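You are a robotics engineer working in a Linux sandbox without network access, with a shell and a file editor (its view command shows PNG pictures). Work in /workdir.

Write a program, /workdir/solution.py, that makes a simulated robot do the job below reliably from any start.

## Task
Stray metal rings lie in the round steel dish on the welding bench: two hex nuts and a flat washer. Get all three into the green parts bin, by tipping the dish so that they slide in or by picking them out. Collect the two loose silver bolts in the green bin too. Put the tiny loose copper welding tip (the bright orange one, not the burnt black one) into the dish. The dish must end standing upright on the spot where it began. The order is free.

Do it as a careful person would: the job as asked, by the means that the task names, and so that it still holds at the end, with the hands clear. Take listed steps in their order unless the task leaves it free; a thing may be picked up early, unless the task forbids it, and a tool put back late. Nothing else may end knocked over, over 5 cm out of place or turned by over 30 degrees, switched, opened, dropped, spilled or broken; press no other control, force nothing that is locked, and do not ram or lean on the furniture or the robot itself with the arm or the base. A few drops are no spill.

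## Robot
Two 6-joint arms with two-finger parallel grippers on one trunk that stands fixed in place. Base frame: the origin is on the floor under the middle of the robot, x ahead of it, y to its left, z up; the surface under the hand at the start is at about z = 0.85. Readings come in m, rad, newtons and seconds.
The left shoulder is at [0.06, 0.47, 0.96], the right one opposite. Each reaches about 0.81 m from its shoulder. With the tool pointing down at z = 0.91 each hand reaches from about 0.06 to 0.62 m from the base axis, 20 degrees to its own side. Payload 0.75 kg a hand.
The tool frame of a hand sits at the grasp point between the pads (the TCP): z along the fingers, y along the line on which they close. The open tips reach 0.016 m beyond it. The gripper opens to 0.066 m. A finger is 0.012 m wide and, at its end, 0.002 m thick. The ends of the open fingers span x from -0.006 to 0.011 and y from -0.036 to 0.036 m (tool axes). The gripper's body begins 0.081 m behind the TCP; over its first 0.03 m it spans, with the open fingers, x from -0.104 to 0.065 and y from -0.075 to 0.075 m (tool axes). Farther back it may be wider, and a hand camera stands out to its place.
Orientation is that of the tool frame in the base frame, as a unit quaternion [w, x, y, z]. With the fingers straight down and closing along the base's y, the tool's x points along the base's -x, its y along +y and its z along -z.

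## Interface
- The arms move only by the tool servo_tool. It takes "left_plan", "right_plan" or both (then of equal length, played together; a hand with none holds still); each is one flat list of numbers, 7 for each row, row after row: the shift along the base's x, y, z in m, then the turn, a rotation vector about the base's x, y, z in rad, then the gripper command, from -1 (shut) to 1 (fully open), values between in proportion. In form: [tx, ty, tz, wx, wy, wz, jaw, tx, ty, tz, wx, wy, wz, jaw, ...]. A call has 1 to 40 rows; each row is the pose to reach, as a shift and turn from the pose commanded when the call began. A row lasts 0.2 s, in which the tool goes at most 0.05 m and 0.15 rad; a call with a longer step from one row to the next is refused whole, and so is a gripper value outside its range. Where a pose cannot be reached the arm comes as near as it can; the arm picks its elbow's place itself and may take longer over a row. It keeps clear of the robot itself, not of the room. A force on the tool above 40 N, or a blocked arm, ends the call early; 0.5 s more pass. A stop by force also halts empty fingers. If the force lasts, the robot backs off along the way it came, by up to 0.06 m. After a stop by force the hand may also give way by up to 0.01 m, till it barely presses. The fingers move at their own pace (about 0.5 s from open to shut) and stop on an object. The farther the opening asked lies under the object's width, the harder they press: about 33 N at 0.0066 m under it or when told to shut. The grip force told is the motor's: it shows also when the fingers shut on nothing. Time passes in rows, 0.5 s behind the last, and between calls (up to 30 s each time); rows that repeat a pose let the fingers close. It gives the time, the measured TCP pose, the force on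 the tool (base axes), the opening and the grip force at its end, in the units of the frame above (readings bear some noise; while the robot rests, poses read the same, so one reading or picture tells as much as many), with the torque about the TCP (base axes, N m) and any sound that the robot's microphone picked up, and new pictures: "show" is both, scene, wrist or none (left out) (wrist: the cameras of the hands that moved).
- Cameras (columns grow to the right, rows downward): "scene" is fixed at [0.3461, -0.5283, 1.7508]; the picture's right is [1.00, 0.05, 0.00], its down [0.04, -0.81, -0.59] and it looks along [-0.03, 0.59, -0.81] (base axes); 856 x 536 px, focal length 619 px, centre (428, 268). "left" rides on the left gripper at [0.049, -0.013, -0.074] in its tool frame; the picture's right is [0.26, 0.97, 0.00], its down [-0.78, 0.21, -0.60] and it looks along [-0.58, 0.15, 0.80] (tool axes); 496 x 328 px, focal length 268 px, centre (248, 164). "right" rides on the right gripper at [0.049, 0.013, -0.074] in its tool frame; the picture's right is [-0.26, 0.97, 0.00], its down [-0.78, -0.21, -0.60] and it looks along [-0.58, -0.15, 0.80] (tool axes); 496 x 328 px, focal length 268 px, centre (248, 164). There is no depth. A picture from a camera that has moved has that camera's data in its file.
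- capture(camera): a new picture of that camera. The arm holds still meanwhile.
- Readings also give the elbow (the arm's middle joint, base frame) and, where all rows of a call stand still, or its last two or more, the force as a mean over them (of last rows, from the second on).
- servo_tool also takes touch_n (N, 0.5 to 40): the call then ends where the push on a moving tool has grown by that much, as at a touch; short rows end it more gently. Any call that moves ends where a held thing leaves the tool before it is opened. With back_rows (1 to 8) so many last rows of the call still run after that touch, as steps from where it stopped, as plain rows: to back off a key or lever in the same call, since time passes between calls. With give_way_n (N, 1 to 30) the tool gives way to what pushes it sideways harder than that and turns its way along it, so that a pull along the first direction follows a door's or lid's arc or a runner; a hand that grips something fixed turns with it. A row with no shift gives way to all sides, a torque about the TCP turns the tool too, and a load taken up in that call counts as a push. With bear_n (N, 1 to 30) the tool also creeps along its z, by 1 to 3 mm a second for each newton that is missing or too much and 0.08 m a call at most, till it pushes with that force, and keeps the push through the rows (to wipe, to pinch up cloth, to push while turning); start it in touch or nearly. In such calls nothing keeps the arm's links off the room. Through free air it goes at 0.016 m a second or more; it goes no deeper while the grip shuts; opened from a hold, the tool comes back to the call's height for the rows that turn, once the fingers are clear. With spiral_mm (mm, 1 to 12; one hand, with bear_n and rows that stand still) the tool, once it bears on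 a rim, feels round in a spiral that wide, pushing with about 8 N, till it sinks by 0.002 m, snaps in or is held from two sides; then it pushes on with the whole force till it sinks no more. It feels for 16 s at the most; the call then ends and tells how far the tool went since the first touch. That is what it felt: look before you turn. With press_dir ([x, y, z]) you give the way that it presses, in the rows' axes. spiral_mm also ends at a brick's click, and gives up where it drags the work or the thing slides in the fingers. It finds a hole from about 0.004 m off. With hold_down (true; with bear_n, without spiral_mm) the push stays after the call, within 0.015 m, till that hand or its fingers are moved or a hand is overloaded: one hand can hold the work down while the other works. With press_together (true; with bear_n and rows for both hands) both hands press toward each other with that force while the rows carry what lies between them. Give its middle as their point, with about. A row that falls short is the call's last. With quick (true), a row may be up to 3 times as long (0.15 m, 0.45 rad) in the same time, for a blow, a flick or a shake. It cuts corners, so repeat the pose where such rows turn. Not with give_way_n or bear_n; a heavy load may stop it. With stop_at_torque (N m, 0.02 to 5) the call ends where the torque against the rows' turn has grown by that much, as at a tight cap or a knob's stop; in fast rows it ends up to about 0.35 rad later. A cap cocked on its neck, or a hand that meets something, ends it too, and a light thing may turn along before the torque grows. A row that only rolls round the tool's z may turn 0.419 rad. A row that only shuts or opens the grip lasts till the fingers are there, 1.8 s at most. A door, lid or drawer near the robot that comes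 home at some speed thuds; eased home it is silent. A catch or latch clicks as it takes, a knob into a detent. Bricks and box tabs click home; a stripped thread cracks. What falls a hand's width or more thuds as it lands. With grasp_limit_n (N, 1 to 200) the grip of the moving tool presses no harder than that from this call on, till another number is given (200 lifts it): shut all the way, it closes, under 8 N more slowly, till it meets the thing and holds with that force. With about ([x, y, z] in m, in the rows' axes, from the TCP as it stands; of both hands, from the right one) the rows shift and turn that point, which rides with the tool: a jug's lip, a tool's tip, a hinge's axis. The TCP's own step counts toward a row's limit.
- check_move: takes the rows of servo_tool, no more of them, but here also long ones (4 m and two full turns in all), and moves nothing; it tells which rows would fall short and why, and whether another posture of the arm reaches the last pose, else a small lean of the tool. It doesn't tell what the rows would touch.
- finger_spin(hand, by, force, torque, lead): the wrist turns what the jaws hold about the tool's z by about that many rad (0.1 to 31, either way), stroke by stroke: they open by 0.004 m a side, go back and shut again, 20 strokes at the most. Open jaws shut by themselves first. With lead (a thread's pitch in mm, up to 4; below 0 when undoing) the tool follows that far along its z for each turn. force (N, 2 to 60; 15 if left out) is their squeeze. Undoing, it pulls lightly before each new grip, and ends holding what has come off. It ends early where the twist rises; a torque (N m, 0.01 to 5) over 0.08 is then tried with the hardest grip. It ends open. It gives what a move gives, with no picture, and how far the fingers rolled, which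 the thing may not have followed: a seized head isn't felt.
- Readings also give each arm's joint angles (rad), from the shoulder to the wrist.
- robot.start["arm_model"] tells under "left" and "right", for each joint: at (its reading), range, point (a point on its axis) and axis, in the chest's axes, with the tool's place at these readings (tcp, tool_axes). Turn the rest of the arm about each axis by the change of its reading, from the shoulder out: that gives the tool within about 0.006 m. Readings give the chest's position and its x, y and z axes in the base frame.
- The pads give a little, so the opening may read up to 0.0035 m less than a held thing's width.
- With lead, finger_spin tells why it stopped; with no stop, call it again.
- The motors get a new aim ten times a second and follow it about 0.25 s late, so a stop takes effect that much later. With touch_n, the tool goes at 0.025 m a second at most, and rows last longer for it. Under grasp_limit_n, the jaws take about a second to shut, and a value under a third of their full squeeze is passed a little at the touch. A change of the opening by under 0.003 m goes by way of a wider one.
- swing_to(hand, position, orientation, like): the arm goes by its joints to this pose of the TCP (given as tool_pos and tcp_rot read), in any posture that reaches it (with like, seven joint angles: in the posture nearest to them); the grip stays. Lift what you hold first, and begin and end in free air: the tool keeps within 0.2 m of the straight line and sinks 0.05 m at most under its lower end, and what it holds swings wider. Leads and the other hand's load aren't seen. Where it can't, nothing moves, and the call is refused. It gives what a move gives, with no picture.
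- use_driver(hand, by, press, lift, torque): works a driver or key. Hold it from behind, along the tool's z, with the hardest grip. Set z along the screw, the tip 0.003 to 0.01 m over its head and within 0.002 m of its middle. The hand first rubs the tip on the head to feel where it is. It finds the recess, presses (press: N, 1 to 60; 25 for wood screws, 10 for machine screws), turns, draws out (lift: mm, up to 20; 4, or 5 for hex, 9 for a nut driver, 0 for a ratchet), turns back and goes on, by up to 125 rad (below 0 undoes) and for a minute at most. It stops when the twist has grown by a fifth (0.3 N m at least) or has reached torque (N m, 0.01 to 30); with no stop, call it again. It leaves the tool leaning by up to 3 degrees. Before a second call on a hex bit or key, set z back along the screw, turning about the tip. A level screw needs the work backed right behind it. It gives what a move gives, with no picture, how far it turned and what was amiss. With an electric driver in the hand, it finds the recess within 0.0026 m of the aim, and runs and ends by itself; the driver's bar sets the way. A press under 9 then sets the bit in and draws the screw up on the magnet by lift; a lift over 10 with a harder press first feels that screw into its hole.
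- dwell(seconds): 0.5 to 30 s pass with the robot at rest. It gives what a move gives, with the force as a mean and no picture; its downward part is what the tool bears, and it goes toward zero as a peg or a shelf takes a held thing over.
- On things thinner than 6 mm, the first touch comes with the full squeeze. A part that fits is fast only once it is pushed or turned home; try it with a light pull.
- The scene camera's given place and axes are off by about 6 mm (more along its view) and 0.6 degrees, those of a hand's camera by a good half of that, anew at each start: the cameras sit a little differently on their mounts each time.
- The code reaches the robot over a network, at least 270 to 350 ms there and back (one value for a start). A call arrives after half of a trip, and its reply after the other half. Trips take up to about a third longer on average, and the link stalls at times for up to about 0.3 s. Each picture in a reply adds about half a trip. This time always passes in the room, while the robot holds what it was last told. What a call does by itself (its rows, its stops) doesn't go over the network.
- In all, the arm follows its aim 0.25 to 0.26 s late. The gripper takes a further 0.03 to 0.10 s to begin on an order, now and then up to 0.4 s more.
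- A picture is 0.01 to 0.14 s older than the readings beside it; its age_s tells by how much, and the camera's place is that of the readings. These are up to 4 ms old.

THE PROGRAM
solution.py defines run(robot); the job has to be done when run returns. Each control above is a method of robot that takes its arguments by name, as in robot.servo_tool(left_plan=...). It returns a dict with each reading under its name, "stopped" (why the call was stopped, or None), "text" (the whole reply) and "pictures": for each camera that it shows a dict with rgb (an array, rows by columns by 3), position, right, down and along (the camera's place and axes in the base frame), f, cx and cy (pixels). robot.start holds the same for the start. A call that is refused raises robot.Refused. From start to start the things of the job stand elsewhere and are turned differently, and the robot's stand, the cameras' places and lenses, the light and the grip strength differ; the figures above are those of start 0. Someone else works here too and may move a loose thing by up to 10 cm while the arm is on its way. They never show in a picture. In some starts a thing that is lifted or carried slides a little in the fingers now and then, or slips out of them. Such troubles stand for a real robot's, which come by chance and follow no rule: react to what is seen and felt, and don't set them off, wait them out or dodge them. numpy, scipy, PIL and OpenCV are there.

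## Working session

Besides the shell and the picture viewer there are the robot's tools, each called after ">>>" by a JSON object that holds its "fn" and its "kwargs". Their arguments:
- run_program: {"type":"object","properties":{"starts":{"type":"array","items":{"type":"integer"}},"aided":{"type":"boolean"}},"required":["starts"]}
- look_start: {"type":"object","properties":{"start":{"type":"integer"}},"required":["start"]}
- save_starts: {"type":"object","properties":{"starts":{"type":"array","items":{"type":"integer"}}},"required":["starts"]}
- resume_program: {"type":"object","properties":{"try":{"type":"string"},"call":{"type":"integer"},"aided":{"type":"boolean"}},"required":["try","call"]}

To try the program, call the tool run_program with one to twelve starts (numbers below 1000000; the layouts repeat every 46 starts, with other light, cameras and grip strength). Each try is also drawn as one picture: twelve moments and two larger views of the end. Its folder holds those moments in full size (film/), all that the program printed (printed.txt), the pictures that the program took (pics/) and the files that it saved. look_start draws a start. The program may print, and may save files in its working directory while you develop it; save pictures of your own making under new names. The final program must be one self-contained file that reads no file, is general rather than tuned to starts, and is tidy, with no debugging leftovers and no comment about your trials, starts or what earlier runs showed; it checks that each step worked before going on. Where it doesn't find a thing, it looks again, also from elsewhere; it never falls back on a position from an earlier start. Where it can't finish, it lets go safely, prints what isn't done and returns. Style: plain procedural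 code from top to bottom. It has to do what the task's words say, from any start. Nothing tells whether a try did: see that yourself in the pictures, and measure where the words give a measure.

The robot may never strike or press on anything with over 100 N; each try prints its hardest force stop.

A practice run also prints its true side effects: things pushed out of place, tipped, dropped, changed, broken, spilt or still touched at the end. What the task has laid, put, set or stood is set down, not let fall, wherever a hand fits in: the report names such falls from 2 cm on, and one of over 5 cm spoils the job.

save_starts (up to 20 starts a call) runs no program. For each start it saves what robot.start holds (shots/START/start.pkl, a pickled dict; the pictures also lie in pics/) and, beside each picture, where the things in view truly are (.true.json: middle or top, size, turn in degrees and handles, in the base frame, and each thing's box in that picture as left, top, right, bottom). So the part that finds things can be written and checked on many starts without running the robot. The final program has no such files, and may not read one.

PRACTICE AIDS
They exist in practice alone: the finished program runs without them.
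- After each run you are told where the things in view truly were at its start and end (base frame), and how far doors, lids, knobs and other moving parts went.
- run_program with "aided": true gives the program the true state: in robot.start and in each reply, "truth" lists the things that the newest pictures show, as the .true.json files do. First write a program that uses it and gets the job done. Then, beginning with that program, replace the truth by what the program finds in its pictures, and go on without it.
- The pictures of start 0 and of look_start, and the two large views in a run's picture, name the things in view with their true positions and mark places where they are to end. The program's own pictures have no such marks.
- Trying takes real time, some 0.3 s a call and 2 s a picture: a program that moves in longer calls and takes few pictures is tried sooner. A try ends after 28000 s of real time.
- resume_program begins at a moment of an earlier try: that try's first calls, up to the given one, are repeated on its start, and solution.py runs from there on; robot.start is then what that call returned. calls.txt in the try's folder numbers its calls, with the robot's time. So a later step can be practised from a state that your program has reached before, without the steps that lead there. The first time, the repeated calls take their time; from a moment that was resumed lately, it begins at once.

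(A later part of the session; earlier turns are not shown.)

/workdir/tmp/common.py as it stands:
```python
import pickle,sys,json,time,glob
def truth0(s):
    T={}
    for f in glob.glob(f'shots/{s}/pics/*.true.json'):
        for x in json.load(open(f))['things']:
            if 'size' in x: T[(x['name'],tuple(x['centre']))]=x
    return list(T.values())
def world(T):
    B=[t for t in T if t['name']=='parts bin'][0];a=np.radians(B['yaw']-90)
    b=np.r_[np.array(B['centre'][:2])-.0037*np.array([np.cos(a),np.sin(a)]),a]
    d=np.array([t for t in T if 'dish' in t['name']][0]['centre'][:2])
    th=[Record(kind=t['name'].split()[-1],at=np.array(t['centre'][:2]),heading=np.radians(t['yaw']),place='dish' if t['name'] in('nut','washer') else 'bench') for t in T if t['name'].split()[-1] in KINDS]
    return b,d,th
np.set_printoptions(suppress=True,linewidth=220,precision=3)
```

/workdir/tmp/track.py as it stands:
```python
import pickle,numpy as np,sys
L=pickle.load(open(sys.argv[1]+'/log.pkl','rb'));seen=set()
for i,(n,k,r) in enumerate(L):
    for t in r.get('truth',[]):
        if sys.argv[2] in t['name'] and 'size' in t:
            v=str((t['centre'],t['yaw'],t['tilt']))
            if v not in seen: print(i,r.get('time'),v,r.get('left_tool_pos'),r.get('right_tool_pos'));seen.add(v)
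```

>>> {"fn": "run_program", "kwargs": {"starts": [48,49,50,51,52,54,56,57,58,59,62,63], "aided": true}}

```text
start 48: the program ran to its end; ended at 1625 s after 691 calls; force stops 0; side effects: none; picture: runs/020_start48/film.png
truly, at the start (base frame, m): washer middle [0.37, -0.179, 0.865], turned -90.0 degrees; parts bin middle [0.42, 0.031, 0.912], turned 32.0 degrees; nut middle [0.394, -0.219, 0.868], turned -90.0 degrees; nut middle [0.346, -0.219, 0.868], turned -90.0 degrees; bolt middle [0.244, 0.219, 0.859], turned 18.0 degrees; bolt middle [0.315, 0.323, 0.859], turned -69.0 degrees; new contact tip middle [0.617, -0.122, 0.853], turned 113.0 degrees; steel parts dish middle [0.37, -0.199, 0.871], turned -90.0 degrees
truly, at the end (base frame, m): parts bin middle [0.42, 0.031, 0.912], turned 32.0 degrees; nut middle [0.48, 0.021, 0.858], turned 45.0 degrees; new contact tip middle [0.392, -0.219, 0.867], turned 19.0 degrees; steel parts dish middle [0.37, -0.194, 0.871], turned -89.0 degrees; vice handle middle [0.217, 0.78, 0.928], turned to 0.0 degrees (shut 0.0, open 8640.0); vice jaw middle [0.392, 0.78, 0.912], slid to 0.0 (shut 0.0, open 0.096)
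truly, parts that move: vice handle turns from 0 (shut) to 8640 (open) degrees: 0 at the start, 0 to 0 on the way, 0 at the end; vice jaw slides from 0 (shut) to 96 (open) mm: 0 at the start, 0 to 0 on the way, 0 at the end; turntable speed dial turns from 0 (shut) to 180 (open) degrees: 90 at the start, 90 to 90 on the way, 90 at the end; turntable switch turns from 0 (shut) to 90 (open) degrees: -0 at the start, -0 to -0 on the way, -0 at the end; turntable plate turns from 0 (shut) to 360 (open) degrees: -0 at the start, -0 to -0 on the way, -0 at the end; torch trigger slides from 0 (shut) to 4 (open) mm: -0 at the start, -0 to -0 on the way, -0 at the end
Trying again: the nut has been moved
Carrying was broken off: stopped in row 11 (left hand): the held thing left the tool; the commanded pose is now the measured one
Not done: 1 bolt not known to be in the bin.

start 49: the program ran to its end; ended at 639 s after 295 calls; force stops 0; side effects: none; picture: runs/020_start49/film.png
truly, at the start (base frame, m): washer middle [0.465, -0.18, 0.865], turned -90.0 degrees; parts bin middle [0.387, 0.002, 0.912], turned 104.0 degrees; nut middle [0.489, -0.22, 0.868], turned -90.0 degrees; nut middle [0.441, -0.22, 0.868], turned -90.0 degrees; bolt middle [0.466, 0.234, 0.859], turned -53.0 degrees; bolt middle [0.403, 0.309, 0.859], turned -103.0 degrees; new contact tip middle [0.592, -0.12, 0.853], turned -24.0 degrees; steel parts dish middle [0.465, -0.2, 0.871], turned -90.0 degrees
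truly, at the end (base frame, m): parts bin middle [0.387, 0.002, 0.912], turned 104.0 degrees; nut middle [0.388, 0.033, 0.858], turned 146.0 degrees; bolt middle [0.415, 0.011, 0.863], turned -83.0 degrees; bolt middle [0.364, -0.014, 0.863], turned 104.0 degrees; new contact tip middle [0.47, -0.202, 0.867], turned 11.0 degrees; steel parts dish middle [0.466, -0.2, 0.871], turned -92.0 degrees; vice handle middle [0.217, 0.83, 0.928], turned to 0.0 degrees (shut 0.0, open 8640.0); vice jaw middle [0.391, 0.83, 0.912], slid to 0.0 (shut 0.0, open 0.096)
truly, parts that move: vice handle turns from 0 (shut) to 8640 (open) degrees: 0 at the start, 0 to 0 on the way, 0 at the end; vice jaw slides from 0 (shut) to 96 (open) mm: 0 at the start, 0 to 0 on the way, 0 at the end; torch trigger slides from 0 (shut) to 4 (open) mm: -0 at the start, -0 to -0 on the way, -0 at the end

start 50: the program ran to its end; ended at 1063 s after 457 calls; force stops 0; side effects: none; picture: runs/020_start50/film.png
truly, at the start (base frame, m): washer middle [0.37, -0.012, 0.865], turned -90.0 degrees; parts bin middle [0.416, 0.183, 0.912], turned -69.0 degrees; nut middle [0.394, -0.052, 0.868], turned -90.0 degrees; nut middle [0.346, -0.052, 0.868], turned -90.0 degrees; bolt middle [0.395, 0.395, 0.859], turned -85.0 degrees; bolt middle [0.318, 0.477, 0.859], turned -6.0 degrees; new contact tip middle [0.608, 0.041, 0.853], turned 16.0 degrees; steel parts dish middle [0.37, -0.032, 0.871], turned -90.0 degrees
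truly, at the end (base frame, m): parts bin middle [0.415, 0.184, 0.912], turned -69.0 degrees; bolt middle [0.395, 0.395, 0.859], turned -85.0 degrees; bolt middle [0.395, 0.189, 0.863], turned 109.0 degrees; new contact tip middle [0.389, -0.029, 0.867], turned 40.0 degrees; steel parts dish middle [0.372, -0.034, 0.871], turned -91.0 degrees; vice handle middle [0.217, 0.88, 0.928], turned to 0.0 degrees (shut 0.0, open 8640.0)
truly, parts that move: vice handle turns from 0 (shut) to 8640 (open) degrees: 0 at the start, 0 to 0 on the way, 0 at the end; vice jaw slides from 0 (shut) to 96 (open) mm: 0 at the start, 0 to 0 on the way, 0 at the end; torch trigger slides from 0 (shut) to 4 (open) mm: -0 at the start, -0 to -0 on the way, -0 at the end
Not done: 1 bolt not known to be in the bin.

start 51: the program ran to its end; ended at 797 s after 342 calls; force stops 0; side effects: none; picture: runs/020_start51/film.png
truly, at the start (base frame, m): washer middle [0.412, -0.18, 0.865], turned -90.0 degrees; parts bin middle [0.422, -0.028, 0.912], turned 89.0 degrees; nut middle [0.436, -0.22, 0.868], turned -90.0 degrees; nut middle [0.388, -0.22, 0.868], turned -90.0 degrees; bolt middle [0.268, 0.105, 0.859], turned 53.0 degrees; bolt middle [0.488, 0.225, 0.859], turned 129.0 degrees; new contact tip middle [0.648, -0.257, 0.853], turned 124.0 degrees; steel parts dish middle [0.412, -0.2, 0.871], turned -90.0 degrees; vice handle middle [0.217, 0.83, 0.928], turned to 0.0 degrees (shut 0.0, open 8640.0); vice jaw middle [0.391, 0.83, 0.912], slid to 0.0 (shut 0.0, open 0.096)
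truly, at the end (base frame, m): washer middle [0.433, -0.04, 0.855], turned -86.0 degrees; parts bin middle [0.422, -0.028, 0.912], turned 89.0 degrees; nut middle [0.435, 0.001, 0.858], turned 30.0 degrees; nut middle [0.418, -0.039, 0.86], turned -47.0 degrees; bolt middle [0.438, -0.014, 0.868], turned 88.0 degrees; bolt middle [0.412, -0.019, 0.867], turned -96.0 degrees; new contact tip middle [0.417, -0.202, 0.867], turned -172.0 degrees; steel parts dish middle [0.412, -0.2, 0.871], turned -90.0 degrees; vice handle middle [0.217, 0.83, 0.928], turned to 0.0 degrees (shut 0.0, open 8640.0)
truly, parts that move: vice handle turns from 0 (shut) to 8640 (open) degrees: 0 at the start, 0 to 0 on the way, 0 at the end; vice jaw slides from 0 (shut) to 96 (open) mm: 0 at the start, 0 to 0 on the way, 0 at the end; torch trigger slides from 0 (shut) to 4 (open) mm: -0 at the start, -0 to -0 on the way, -0 at the end
Trying again: the bolt is not seen where it was
Trying again: the tip is not seen where it was

start 52: the program ran to its end; ended at 1514 s after 664 calls; force stops 0; side effects: none; picture: runs/020_start52/film.png
truly, at the start (base frame, m): washer middle [0.42, -0.197, 0.865], turned -90.0 degrees; parts bin middle [0.393, 0.01, 0.912], turned -163.0 degrees; nut middle [0.444, -0.237, 0.868], turned -90.0 degrees; nut middle [0.396, -0.237, 0.868], turned -90.0 degrees; bolt middle [0.376, 0.248, 0.859], turned 122.0 degrees; bolt middle [0.538, 0.104, 0.859], turned 131.0 degrees; new contact tip middle [0.635, -0.234, 0.853], turned 91.0 degrees; steel parts dish middle [0.42, -0.217, 0.871], turned -90.0 degrees
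truly, at the end (base frame, m): parts bin middle [0.393, 0.01, 0.912], turned -163.0 degrees; bolt middle [0.402, 0.07, 0.863], turned -166.0 degrees; new contact tip middle [0.424, -0.215, 0.867], turned 35.0 degrees; steel parts dish middle [0.421, -0.215, 0.871], turned -89.0 degrees; vice handle middle [0.267, 0.88, 0.928], turned to 0.0 degrees (shut 0.0, open 8640.0)
truly, parts that move: vice handle turns from 0 (shut) to 8640 (open) degrees: 0 at the start, 0 to 0 on the way, 0 at the end; torch trigger slides from 0 (shut) to 4 (open) mm: -0 at the start, -0 to -0 on the way, -0 at the end; vice jaw slides from 0 (shut) to 96 (open) mm: 0 at the start, 0 to 0 on the way, 0 at the end; turntable speed dial turns from 0 (shut) to 180 (open) degrees: 90 at the start, 90 to 90 on the way, 90 at the end; turntable switch turns from 0 (shut) to 90 (open) degrees: -0 at the start, -0 to -0 on the way, -0 at the end
Carrying was broken off: stopped in row 15 (right hand): the held thing left the tool; the commanded pose is now the measured one
Not done: 1 washer not known to be in the bin.

start 54: the program ran to its end; ended at 798 s after 346 calls; force stops 0; side effects: none; picture: runs/020_start54/film.png
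truly, at the start (base frame, m): washer middle [0.431, -0.13, 0.865], turned -90.0 degrees; parts bin middle [0.362, 0.091, 0.912], turned 102.0 degrees; nut middle [0.455, -0.17, 0.868], turned -90.0 degrees; nut middle [0.407, -0.17, 0.868], turned -90.0 degrees; bolt middle [0.252, 0.238, 0.859], turned -22.0 degrees; bolt middle [0.463, 0.319, 0.859], turned -144.0 degrees; new contact tip middle [0.583, -0.073, 0.853], turned -91.0 degrees; steel parts dish middle [0.431, -0.15, 0.871], turned -90.0 degrees
truly, at the end (base frame, m): washer middle [0.371, 0.098, 0.855], turned 56.0 degrees; parts bin middle [0.362, 0.091, 0.912], turned 102.0 degrees; nut middle [0.386, 0.15, 0.858], turned -140.0 degrees; nut middle [0.392, 0.086, 0.858], turned 145.0 degrees; bolt middle [0.358, 0.064, 0.861], turned -75.0 degrees; bolt middle [0.431, 0.086, 0.863], turned -75.0 degrees; new contact tip middle [0.437, -0.152, 0.867], turned -157.0 degrees; steel parts dish middle [0.432, -0.149, 0.871], turned -89.0 degrees
truly, parts that move: torch trigger slides from 0 (shut) to 4 (open) mm: -0 at the start, -0 to -0 on the way, -0 at the end
Trying again: the washer is not seen where it was
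Trying again: the bolt is not seen where it was

start 56: the program ran to its end; ended at 784 s after 350 calls; force stops 0; side effects: none; picture: runs/020_start56/film.png
truly, at the start (base frame, m): washer middle [0.37, -0.245, 0.865], turned -90.0 degrees; parts bin middle [0.315, -0.027, 0.912], turned 27.0 degrees; nut middle [0.394, -0.285, 0.868], turned -90.0 degrees; nut middle [0.346, -0.285, 0.868], turned -90.0 degrees; bolt middle [0.382, 0.173, 0.859], turned -164.0 degrees; bolt middle [0.357, 0.238, 0.859], turned 58.0 degrees; new contact tip middle [0.568, -0.143, 0.853], turned 148.0 degrees; steel parts dish middle [0.37, -0.265, 0.871], turned -90.0 degrees; vice handle middle [0.217, 0.63, 0.928], turned to 0.0 degrees (shut 0.0, open 8640.0); vice jaw middle [0.392, 0.63, 0.912], slid to 0.0 (shut 0.0, open 0.096)
truly, at the end (base frame, m): parts bin middle [0.315, -0.027, 0.912], turned 27.0 degrees; nut middle [0.299, -0.033, 0.858], turned 86.0 degrees; bolt middle [0.322, -0.001, 0.864], turned 16.0 degrees; bolt middle [0.307, -0.071, 0.863], turned -158.0 degrees; new contact tip middle [0.381, -0.264, 0.867], turned -155.0 degrees; steel parts dish middle [0.377, -0.264, 0.871], turned -91.0 degrees; vice handle middle [0.217, 0.63, 0.928], turned to 0.0 degrees (shut 0.0, open 8640.0); vice jaw middle [0.392, 0.63, 0.912], slid to 0.0 (shut 0.0, open 0.096)
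truly, parts that move: vice handle turns from 0 (shut) to 8640 (open) degrees: 0 at the start, 0 to 0 on the way, 0 at the end; vice jaw slides from 0 (shut) to 96 (open) mm: 0 at the start, 0 to 0 on the way, 0 at the end
Trying again: the bolt is not seen where it was

start 57: the program ran to its end; ended at 772 s after 339 calls; force stops 0; side effects: none; picture: runs/020_start57/film.png
truly, at the start (base frame, m): washer middle [0.37, -0.369, 0.865], turned -90.0 degrees; parts bin middle [0.374, -0.162, 0.912], turned -119.0 degrees; nut middle [0.394, -0.409, 0.868], turned -90.0 degrees; nut middle [0.346, -0.409, 0.868], turned -90.0 degrees; bolt middle [0.327, 0.12, 0.859], turned 23.0 degrees; bolt middle [0.46, 0.164, 0.859], turned -91.0 degrees; new contact tip middle [0.512, -0.304, 0.853], turned 135.0 degrees; steel parts dish middle [0.37, -0.389, 0.871], turned -90.0 degrees; vice handle middle [0.217, 0.83, 0.928], turned to 0.0 degrees (shut 0.0, open 8640.0); vice jaw middle [0.391, 0.83, 0.912], slid to 0.0 (shut 0.0, open 0.096)
truly, at the end (base frame, m): washer middle [0.373, -0.14, 0.855], turned 77.0 degrees; parts bin middle [0.374, -0.162, 0.912], turned -119.0 degrees; nut middle [0.363, -0.13, 0.86], turned 179.0 degrees; nut middle [0.349, -0.165, 0.858], turned 125.0 degrees; bolt middle [0.393, -0.143, 0.863], turned 58.0 degrees; bolt middle [0.333, -0.145, 0.863], turned -115.0 degrees; new contact tip middle [0.375, -0.391, 0.867], turned 20.0 degrees; steel parts dish middle [0.376, -0.387, 0.871], turned -89.0 degrees; vice handle middle [0.217, 0.83, 0.928], turned to 0.0 degrees (shut 0.0, open 8640.0); vice jaw middle [0.391, 0.83, 0.912], slid to 0.0 (shut 0.0, open 0.096)
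truly, parts that move: vice handle turns from 0 (shut) to 8640 (open) degrees: 0 at the start, 0 to 0 on the way, 0 at the end; vice jaw slides from 0 (shut) to 96 (open) mm: 0 at the start, 0 to 0 on the way, 0 at the end; torch trigger slides from 0 (shut) to 4 (open) mm: -0 at the start, -0 to -0 on the way, -0 at the end
Trying again: the bolt is not seen where it was

start 58: the program ran to its end; ended at 726 s after 314 calls; force stops 0; side effects: none; picture: runs/020_start58/film.png
truly, at the start (base frame, m): washer middle [0.37, -0.177, 0.865], turned -90.0 degrees; parts bin middle [0.409, 0.085, 0.912], turned -87.0 degrees; nut middle [0.394, -0.217, 0.868], turned -90.0 degrees; nut middle [0.346, -0.217, 0.868], turned -90.0 degrees; bolt middle [0.281, 0.234, 0.859], turned 98.0 degrees; bolt middle [0.55, 0.244, 0.859], turned -79.0 degrees; new contact tip middle [0.548, -0.063, 0.853], turned -62.0 degrees; steel parts dish middle [0.37, -0.197, 0.871], turned -90.0 degrees
truly, at the end (base frame, m): washer middle [0.345, 0.084, 0.855], turned -89.0 degrees; parts bin middle [0.409, 0.085, 0.912], turned -87.0 degrees; nut middle [0.364, 0.119, 0.862], turned -165.0 degrees; nut middle [0.361, 0.132, 0.858], turned -23.0 degrees; bolt middle [0.389, 0.063, 0.863], turned 92.0 degrees; bolt middle [0.436, 0.064, 0.861], turned 94.0 degrees; new contact tip middle [0.375, -0.198, 0.867], turned -135.0 degrees; steel parts dish middle [0.37, -0.197, 0.871], turned -90.0 degrees
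Trying again: the bolt is not seen where it was

start 59: the program ran to its end; ended at 703 s after 313 calls; force stops 0; side effects: none; picture: runs/020_start59/film.png
truly, at the start (base frame, m): washer middle [0.316, -0.18, 0.865], turned -90.0 degrees; parts bin middle [0.344, 0.01, 0.912], turned 63.0 degrees; nut middle [0.34, -0.22, 0.868], turned -90.0 degrees; nut middle [0.292, -0.22, 0.868], turned -90.0 degrees; bolt middle [0.328, 0.185, 0.859], turned 131.0 degrees; bolt middle [0.381, 0.294, 0.859], turned 155.0 degrees; new contact tip middle [0.553, -0.22, 0.853], turned 37.0 degrees; steel parts dish middle [0.316, -0.2, 0.871], turned -90.0 degrees; vice handle middle [0.217, 0.83, 0.928], turned to 0.0 degrees (shut 0.0, open 8640.0); vice jaw middle [0.392, 0.83, 0.912], slid to 0.0 (shut 0.0, open 0.096)
truly, at the end (base frame, m): washer middle [0.358, 0.025, 0.855], turned 55.0 degrees; parts bin middle [0.344, 0.01, 0.912], turned 63.0 degrees; nut middle [0.354, 0.054, 0.858], turned -175.0 degrees; nut middle [0.376, 0.022, 0.859], turned 122.0 degrees; bolt middle [0.352, 0.007, 0.864], turned 61.0 degrees; bolt middle [0.374, -0.028, 0.863], turned 65.0 degrees; new contact tip middle [0.325, -0.2, 0.867], turned 133.0 degrees; steel parts dish middle [0.322, -0.199, 0.871], turned -91.0 degrees
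truly, parts that move: vice handle turns from 0 (shut) to 8640 (open) degrees: 0 at the start, 0 to 0 on the way, 0 at the end; vice jaw slides from 0 (shut) to 96 (open) mm: 0 at the start, 0 to 0 on the way, 0 at the end; torch trigger slides from 0 (shut) to 4 (open) mm: -0 at the start, -0 to -0 on the way, -0 at the end

start 62: the program ran to its end; ended at 689 s after 300 calls; force stops 0; side effects: none; picture: runs/020_start62/film.png
truly, at the start (base frame, m): washer middle [0.37, -0.044, 0.865], turned -90.0 degrees; parts bin middle [0.39, 0.136, 0.912], turned -90.0 degrees; nut middle [0.394, -0.084, 0.868], turned -90.0 degrees; nut middle [0.346, -0.084, 0.868], turned -90.0 degrees; bolt middle [0.325, 0.256, 0.859], turned -103.0 degrees; bolt middle [0.373, 0.511, 0.859], turned -132.0 degrees; new contact tip middle [0.478, -0.165, 0.853], turned -11.0 degrees; steel parts dish middle [0.37, -0.064, 0.871], turned -90.0 degrees
truly, at the end (base frame, m): washer middle [0.392, 0.108, 0.855], turned -136.0 degrees; parts bin middle [0.39, 0.136, 0.912], turned -90.0 degrees; nut middle [0.371, 0.182, 0.858], turned 55.0 degrees; nut middle [0.357, 0.111, 0.858], turned -112.0 degrees; bolt middle [0.402, 0.161, 0.863], turned 82.0 degrees; bolt middle [0.328, 0.131, 0.863], turned -91.0 degrees; new contact tip middle [0.373, -0.065, 0.867], turned -1.0 degrees; steel parts dish middle [0.37, -0.065, 0.871], turned -90.0 degrees
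truly, parts that move: vice jaw slides from 0 (shut) to 96 (open) mm: 0 at the start, 0 to 0 on the way, 0 at the end; vice handle turns from 0 (shut) to 8640 (open) degrees: 0 at the start, 0 to 0 on the way, 0 at the end

start 63: the program ran to its end; ended at 655 s after 304 calls; force stops 0; side effects: none; picture: runs/020_start63/film.png
truly, at the start (base frame, m): washer middle [0.37, -0.146, 0.865], turned -90.0 degrees; parts bin middle [0.321, 0.033, 0.912], turned -103.0 degrees; nut middle [0.394, -0.186, 0.868], turned -90.0 degrees; nut middle [0.346, -0.186, 0.868], turned -90.0 degrees; bolt middle [0.331, 0.242, 0.859], turned -104.0 degrees; bolt middle [0.565, 0.334, 0.859], turned -96.0 degrees; new contact tip middle [0.479, -0.139, 0.853], turned 33.0 degrees; steel parts dish middle [0.37, -0.166, 0.871], turned -90.0 degrees
truly, at the end (base frame, m): washer middle [0.299, 0.055, 0.855], turned 77.0 degrees; parts bin middle [0.32, 0.032, 0.912], turned -103.0 degrees; nut middle [0.334, 0.057, 0.858], turned -165.0 degrees; nut middle [0.262, 0.058, 0.858], turned -42.0 degrees; bolt middle [0.297, 0.024, 0.864], turned 77.0 degrees; bolt middle [0.327, 0.006, 0.863], turned 75.0 degrees; new contact tip middle [0.375, -0.162, 0.867], turned -63.0 degrees; steel parts dish middle [0.371, -0.164, 0.871], turned -89.0 degrees; vice handle middle [0.217, 0.83, 0.928], turned to 0.0 degrees (shut 0.0, open 8640.0); vice jaw middle [0.392, 0.83, 0.912], slid to 0.0 (shut 0.0, open 0.096)
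truly, parts that move: vice handle turns from 0 (shut) to 8640 (open) degrees: 0 at the start, 0 to 0 on the way, 0 at the end; vice jaw slides from 0 (shut) to 96 (open) mm: 0 at the start, 0 to 0 on the way, 0 at the end; turntable speed dial turns from 0 (shut) to 180 (open) degrees: 90 at the start, 90 to 90 on the way, 90 at the end; turntable switch turns from 0 (shut) to 90 (open) degrees: -0 at the start, -0 to -0 on the way, -0 at the end
```

```bash
cd /workdir; python tmp/rep.py 'runs/020_start48' | cut -c1-200; python tmp/rep.py 'runs/020_start5[02]' | cut -c1-200; echo; grep "SEEN\|VIEW" runs/020_start50/notes.txt | awk -F'[][]' '$2<60 || $2>165' | cut -c1-210 | head -70
```

```text
== runs/020_start48 calls 692 views 61 plans 10 miss [1.3 2.7 5.4] binchk min 62 worst [109  19] ['[0.97, 2.07]']
  148    truth dish moved [1. 3. 0.] to [ 0.371 -0.196  0.871]
  215 PLAN nut [ 0.3955 -0.22 ] right [-48. -2. 0.] 0.0 0.033 0.05 bin [0.4912 0.0512] [ 50. -29. 6.] 0.016 0.34
  221    truth nut moved [ 5. 13.  0.] to [ 0.399 -0.203  0.868]
  222 SETBACK the nut has been moved
  222    truth nut moved [ 6. 15.  0.] to [ 0.405 -0.188  0.868]
  337 SETBACK stopped in row 11 (left hand): the held thing left the tool; the commanded pose is now the measured one
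  420    truth nut moved [ 188.   66. -160.] to [0.448 0.048 0.858]
== runs/020_start50 calls 458 views 44 plans 5 miss [1.5 2.8 6.7] binchk min 125 worst [228   0] ['[0.97, 1.77]']
  115    truth dish moved [ 2. -2.  0.] to [ 0.372 -0.034  0.871]
  349    truth nut moved [31. 18. -1.] to [0.403 0.138 0.858]
  387    truth nut moved [   0.    1. -161.] to [0.372 0.121 0.858]
== runs/020_start52 calls 665 views 63 plans 6 miss [2.  3.5 5.4] binchk min 51 worst [51  5] ['[0.91, 2.31]']
  75 SETBACK stopped in row 15 (right hand): the held thing left the tool; the commanded pose is now the measured one
  486    truth nut moved [  -4.  265. -177.] to [0.438 0.028 0.858]
  486    truth bolt moved [  -1.  -31. -172.] to [0.4   0.039 0.863]

[6] VIEW left [0.4185 0.1864] 0.33 0.03
[9] VIEW left [0.4185 0.1864] 0.33 0.1
[13] VIEW left [0.4185 0.1864] 0.33 0.12
[18] VIEW left [0.4185 0.1864] 0.33 0.17
[21] VIEW right [0.4185 0.1864] 0.33 0.07
[27] VIEW right [0.4185 0.1864] 0.33 0.1
[31] VIEW right [0.4185 0.1864] 0.33 0.25
[35] VIEW right [0.4185 0.1864] 0.33 0.28
[43] SEEN None dish [ 0.382  -0.0365] bolt bench [0.327 0.471] 0.96; washer dish [ 0.379 -0.017] 0.84; tip bench [0.615 0.035] 0.78; nut dish [ 0.402 -0.057] 0.66; nut dish [ 0.355 -0.057] 0.58
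[43] SEEN left dish None 
[43] SEEN left dish [ 0.3775 -0.035 ] 
[43] SEEN left dish None 
[43] SEEN left dish None 
[43] SEEN right dish [ 0.3805 -0.038 ] tip bench [0.615 0.035] 0.93; nut dish [ 0.401 -0.056] 0.54; nut dish [ 0.354 -0.055] 0.44
[43] SEEN right dish None 
[43] SEEN right dish [ 0.373  -0.0335] washer dish [ 0.375 -0.016] 0.79; nut dish [ 0.352 -0.057] 0.61; nut dish [ 0.4   -0.056] 0.58
[43] SEEN right dish None 
[43] VIEW left [ 0.373  -0.0335] 0.2 0.19
[49] SEEN left dish [ 0.37  -0.032] washer dish [ 0.373 -0.014] 1.07; nut dish [ 0.35  -0.053] 0.80; nut dish [ 0.397 -0.053] 0.64
[49] VIEW left [ 0.3725 -0.0135] 0.2 0.0
[56] SEEN left dish [ 0.376  -0.0335] washer dish [ 0.374 -0.013] 1.02; nut dish [ 0.351 -0.052] 0.83; nut dish [ 0.398 -0.052] 0.67
[172] SEEN None dish [ 0.3805 -0.0365] bolt bench [0.327 0.471] 0.96; tip bench [0.615 0.035] 0.79
[172] VIEW left [0.3271 0.471 ] 0.2 0.03
[175] SEEN left dish None bolt bench [0.328 0.478] 0.88
[178] SEEN left dish None bolt bench [0.327 0.477] 0.48
[180] SEEN left dish None bolt bench [0.327 0.477] 0.51
[187] SEEN left dish None bolt bench [0.327 0.478] 0.85
[205] SEEN None dish [ 0.3805 -0.0365] tip bench [0.615 0.035] 0.78
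[205] VIEW left [0.5064 0.3291] 0.26 0.03
[208] SEEN left dish None 
[208] VIEW right [0.585  0.1236] 0.26 0.08
[216] SEEN right dish None tip bench [0.613 0.033] 0.94
[216] VIEW right [0.2636 0.2363] 0.26 0.08
[224] SEEN right dish None 
[224] VIEW left [0.3421 0.0308] 0.26 0.11
[234] SEEN left dish [ 0.3715 -0.035 ] 
[234] VIEW left [0.35 0.  ] 0.26 0.11
[242] SEEN left dish [ 0.3745 -0.0335] 
[242] VIEW left [0.35 0.25] 0.26 0.13
[249] SEEN left dish None 
[249] VIEW left [0.35 0.5 ] 0.26 0.1
[256] SEEN left dish None 
[256] VIEW right [ 0.35 -0.25] 0.26 0.1
[261] SEEN right dish None 
[261] VIEW right [ 0.35 -0.5 ] 0.26 0.09
[264] SEEN right dish None 
[264] VIEW right [0.6 0. ] 0.26 0.18
[268] SEEN right dish [ 0.3835 -0.0425] tip bench [0.615 0.028] 0.72
[268] VIEW left [0.6  0.25] 0.26 0.2
[278] SEEN left dish None tip bench [0.616 0.04 ] 0.91
[278] VIEW left [0.6 0.5] 0.26 0.22
[285] SEEN left dish None 
[285] VIEW right [ 0.6  -0.25] 0.26 0.24
[292] SEEN right dish None 
[292] VIEW right [ 0.6 -0.5] 0.26 0.18
[296] SEEN right dish None 
[296] VIEW right [0.6163 0.0401] 0.2 0.04
[303] SEEN right dish None tip bench [0.614 0.032] 0.48
[310] SEEN right dish None tip bench [0.606 0.029] 0.85
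[312] SEEN right dish None tip bench [0.602 0.028] 0.79
[323] SEEN right dish None 
[343] SEEN None dish [ 0.3805 -0.0365] tip dish [ 0.398 -0.036] 0.78
[343] VIEW left [0.4243 0.1799] 0.2 0.03
[349] SEEN left dish None washer bin [0.44  0.165] 0.92; nut bin [0.409 0.138] 0.52; bolt bin [0.402 0.184] 0.49
[349] VIEW right [ 0.3835 -0.0425] 0.2 0.03
[358] SEEN right dish [ 0.3775 -0.0425] tip dish [ 0.392 -0.036] 0.97
[358] VIEW left [0.5064 0.3291] 0.26 0.03
[364] SEEN left dish None 
[364] VIEW right [0.585  0.1236] 0.26 0.08
[372] SEEN right dish None 
```

```bash
cd /workdir && cat tmp/show.py; python tmp/show.py 020_50:205-256
```

```text
# show.py run:idx ... : hand/scene pictures with truth (green) and detections from notes (magenta)
exec(''.join(open(f).read() for f in('src/p1.py','src/p2.py','src/p3.py','src/p4.py','tmp/common.py','tmp/data.py')))
import re
sys.path.insert(0,'tmp');from mont import mont
ims=[];C={}
for a in sys.argv[1:]:
    d,ii=a.split(':');d='runs/'+d.replace('_','_start')
    if d not in C: C[d]=load(d)
    job,V=C[d];N=open(d+'/notes.txt').read().split('\n');lo,hi=(list(map(int,ii.split('-')))*2)[:2]
    for v in V:
        if lo<=v.i<=hi and (v.arm or lo==hi):
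            im=u8(v.rgb)
            for l in N:
                if l.startswith(f'[{v.i}] SEEN'):
                    print(d[5:],l[:200])
                    for k,pl,at,sc in re.findall(r'(\w+) (bench|dish|bin) \[([^\]]*)\] ([\d.]+)',l):
                        if k in KINDS:
                            p=project(v,middle_of(Record(kind=k,place=pl,at=np.fromstring(at,sep=' ')))).astype(int);cv2.drawMarker(im,tuple(p.tolist()),(255,0,255),0,7);cv2.putText(im,k[0]+sc,tuple((p+[8,-8]).tolist()),0,.4,(255,0,255))
            if not v.arm: im=cv2.resize(im,(496,310),interpolation=cv2.INTER_AREA)
            ims.append(label(im,v.tag))
mont(ims,'tmp/v.png',3)
020_start50 [208] SEEN left dish None 
020_start50 [216] SEEN right dish None tip bench [0.613 0.033] 0.94
020_start50 [224] SEEN right dish None 
020_start50 [234] SEEN left dish [ 0.3715 -0.035 ] 
020_start50 [242] SEEN left dish [ 0.3745 -0.0335] 
020_start50 [249] SEEN left dish None 
020_start50 [256] SEEN left dish None 
```

View /workdir/tmp/v.png

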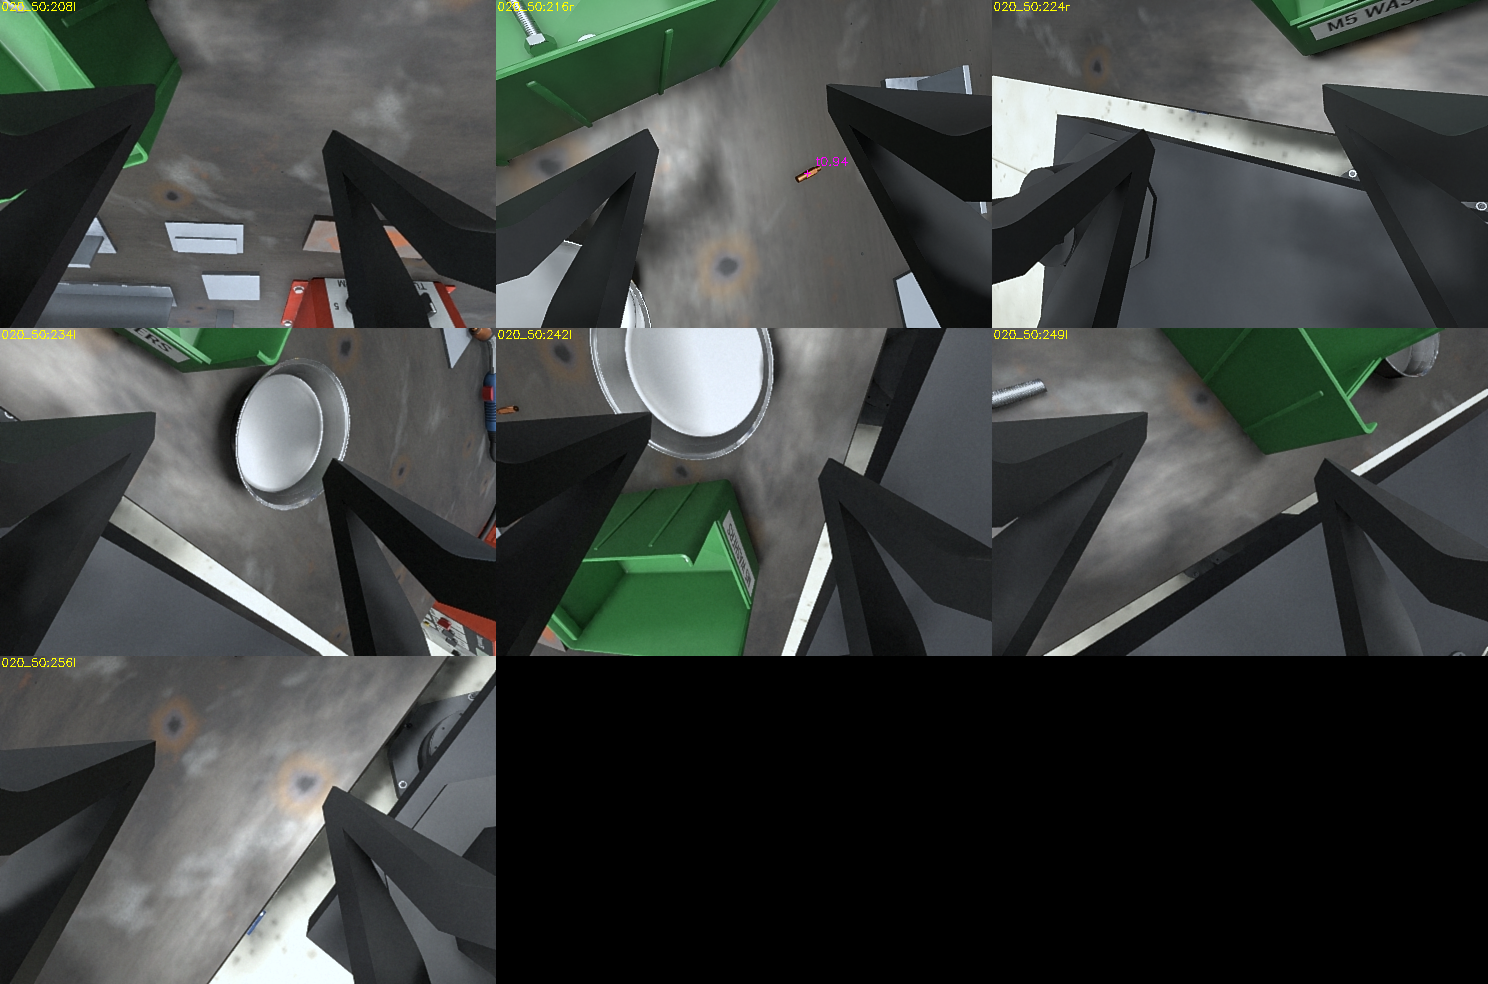

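```bash
cd /workdir && python tmp/track.py runs/020_start48 bolt | tail -12 | cut -c1-200; echo; python tmp/track.py runs/020_start52 washer | tail -6 | cut -c1-200; echo; grep "SEEN\|PLAN\|SETB" runs/020_start48/notes.txt | awk -F'[][]' '$2>300' | grep "bin\|SETB\|bolt" | cut -c1-230 | head -30; echo;  grep "SEEN\|PLAN\|SETB" runs/020_start52/notes.txt | awk -F'[][]' '$2>50' | grep "bin\|SETB\|washer" | cut -c1-230 | head -30
```

```text
337 784.9 ([0.143, -0.104, 0.051], 80.0, 121) [0.2354, 0.2178, 1.0233] [0.2271, -0.467, 1.0618]
338 786.5 ([0.143, -0.104, 0.052], 80.0, 120) [0.2355, 0.2186, 1.0219] [0.2271, -0.467, 1.0618]
362 838.8 ([0.313, 0.322, 0.859], -70.0, 0) [0.3112, 0.3275, 0.8661] [0.227, -0.467, 1.0619]
363 841.9 ([0.312, 0.325, 1.042], -69.0, 0) [0.3096, 0.3292, 1.0492] [0.227, -0.467, 1.0619]
365 845.8 ([0.405, 0.078, 1.018], -136.0, 1) [0.4087, 0.082, 1.0263] [0.227, -0.467, 1.0619]
366 None ([0.405, 0.077, 1.018], -136.0, 1) None None
368 849.9 ([0.435, 0.043, 0.907], -136.0, 1) [0.4391, 0.0476, 0.9153] [0.227, -0.467, 1.0619]
369 851.3 ([0.437, 0.041, 0.885], -136.0, 1) [0.4407, 0.0456, 0.893] [0.227, -0.467, 1.0619]
370 852.6 ([0.437, 0.041, 0.877], -136.0, 1) [0.4407, 0.0454, 0.8853] [0.227, -0.467, 1.0619]
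371 853.8 ([0.439, 0.039, 0.872], -136.0, 1) [0.4425, 0.0435, 0.8804] [0.227, -0.467, 1.0619]
372 854.9 ([0.438, 0.039, 0.872], -136.0, 1) [0.4425, 0.0436, 0.88] [0.227, -0.467, 1.0619]
373 856.5 ([0.44, 0.039, 0.869], -135.0, 13) [0.4427, 0.0437, 0.88] [0.227, -0.467, 1.0619]

0 0.0 ([0.42, -0.197, 0.865], -90.0, 0) [0.2792, 0.0814, 1.1614] [0.2966, -0.1928, 1.1618]
72 197.1 ([0.423, -0.198, 0.865], -90.0, 0) [0.2266, 0.4708, 1.0608] [0.4248, -0.2033, 0.88]
73 200.2 ([0.423, -0.2, 1.033], -90.0, 0) [0.2266, 0.4708, 1.0608] [0.425, -0.2056, 1.0477]
74 201.2 ([0.423, -0.2, 1.034], -90.0, 0) [0.2266, 0.4708, 1.0608] [0.425, -0.2057, 1.0489]
75 204.9 ([0.421, -0.093, 0.865], 0.0, 112) [0.2266, 0.4708, 1.0608] [0.4235, -0.0663, 1.0258]

[317] SEEN left dish None bolt bench [0.246 0.224] 0.92; bolt bench [0.316 0.326] 0.88
[317] PLAN bolt [0.2464 0.2236] left [-159.    1.    0.] 0.0 0.038 0.05 bin [ 0.4476 -0.002 ] [-132.   -4.   10.] 0.003 0.07
[324] SEEN left dish None bolt bench [0.244 0.221] 0.74
[326] SEEN left dish None bolt bench [0.243 0.222] 0.69
[335] SEEN left dish None bolt bench [0.243 0.222] 0.66
[337] SETBACK stopped in row 11 (left hand): the held thing left the tool; the commanded pose is now the measured one
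[344] SEEN left dish None bolt bench [0.317 0.327] 0.80
[344] PLAN bolt [0.3171 0.3274] left [112.   1.  -0.] 0.0 0.038 0.06 bin [0.4456 0.046 ] [46. -0.  0.] 0.008 0.12
[350] SEEN left dish None bolt bench [0.315 0.329] 0.51
[352] SEEN left dish None bolt bench [0.315 0.329] 0.93
[361] SEEN left dish None bolt bench [0.315 0.331] 0.95
[420] SEEN left dish None nut bin [0.483 0.026] 0.74; washer bin [0.428 0.027] 0.61
[430] SEEN right dish None nut bin [0.485 0.017] 1.01; bolt bin [0.442 0.034] 0.76
[438] SEEN right dish None nut bin [0.485 0.017] 1.01; bolt bin [0.442 0.034] 0.72
[545] SEEN None dish [ 0.376 -0.203] tip dish [ 0.399 -0.225] 0.93; bolt bench [ 0.459 -0.108] 0.55
[551] SEEN left dish None washer bin [0.427 0.028] 0.70; nut bin [0.482 0.026] 0.62; nut bin [0.45  0.052] 0.40
[600] SEEN right dish None washer bin [0.433 0.016] 0.52
[608] SEEN right dish None bolt bin [0.443 0.035] 0.75; nut bin [0.484 0.016] 0.68
[618] SEEN left dish None washer bin [0.424 0.025] 0.70; nut bin [0.478 0.023] 0.67; bolt bin [0.439 0.037] 0.59
[627] SEEN left dish None nut bin [0.485 0.027] 0.78; washer bin [0.429 0.027] 0.58; bolt bin [0.445 0.038] 0.42

[53] SEEN right dish [ 0.4345 -0.218 ] washer dish [ 0.432 -0.2  ] 1.00; nut dish [ 0.41  -0.239] 0.81; nut dish [ 0.456 -0.239] 0.72; tip bench [ 0.643 -0.237] 0.72
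[53] PLAN washer [ 0.432 -0.2  ] right [-104.    0.   -0.] 0.0 0.038 0.05 bin [0.4517 0.0157] [ 15. -17.   0.] 0.003 0.06
[60] SEEN right dish None washer dish [ 0.436 -0.198] 0.91; nut dish [ 0.412 -0.236] 0.73
[62] SEEN right dish None washer dish [ 0.436 -0.197] 1.04; nut dish [ 0.412 -0.236] 0.77
[71] SEEN right dish None washer dish [ 0.436 -0.198] 1.03; nut dish [ 0.411 -0.237] 0.80
[75] SETBACK stopped in row 15 (right hand): the held thing left the tool; the commanded pose is now the measured one
[255] PLAN nut [ 0.409  -0.2395] right [-128.   -1.   -1.] 0.0 0.033 0.07 bin [0.4488 0.0261] [ 15. -17.   3.] 0.003 0.05
[299] PLAN nut [ 0.457  -0.2405] right [139.   0.  -0.] 0.0 0.033 0.05 bin [0.3975 0.0046] [-164.   -0.   -2.] 0.002 0.05
[338] PLAN bolt [0.3902 0.2517] left [123.   1.  -0.] 0.0 0.038 0.04 bin [0.4153 0.0433] [19. -1.  1.] 0.001 0.03
[380] PLAN bolt [0.5547 0.109 ] left [-70. -16.  -2.] -0.002 0.038 0.19 bin [0.4206 0.0761] [ 15. -16.  -1.] 0.0 0.08
[486] SEEN left dish None nut bin [0.393 0.01 ] 1.05; bolt bin [0.422 0.077] 0.87; bolt bin [0.416 0.047] 0.83; nut bin [0.453 0.034] 0.79
[504] SEEN left dish None nut bin [0.394 0.007] 1.04; nut bin [0.452 0.032] 0.70
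[530] SEEN left dish None nut bin [0.455 0.033] 0.94
[586] SEEN left dish None bolt bin [0.416 0.048] 0.84; nut bin [0.455 0.037] 0.84; nut bin [0.396 0.012] 0.77
[596] SEEN right dish None nut bin [0.393 0.003] 0.89; bolt bin [0.417 0.041] 0.85; nut bin [0.453 0.028] 0.60
[604] SEEN right dish None nut bin [0.393 0.004] 0.88; bolt bin [0.42  0.071] 0.79; bolt bin [0.416 0.041] 0.75; nut bin [0.453 0.029] 0.66
[614] SEEN left dish None bolt bin [0.418 0.05 ] 0.88; nut bin [0.455 0.039] 0.81; nut bin [0.397 0.014] 0.80; bolt bin [0.421 0.079] 0.39
[641] SEEN right dish None bolt bin [0.421 0.034] 0.81; nut bin [ 0.401 -0.004] 0.68; bolt bin [0.421 0.061] 0.50
```

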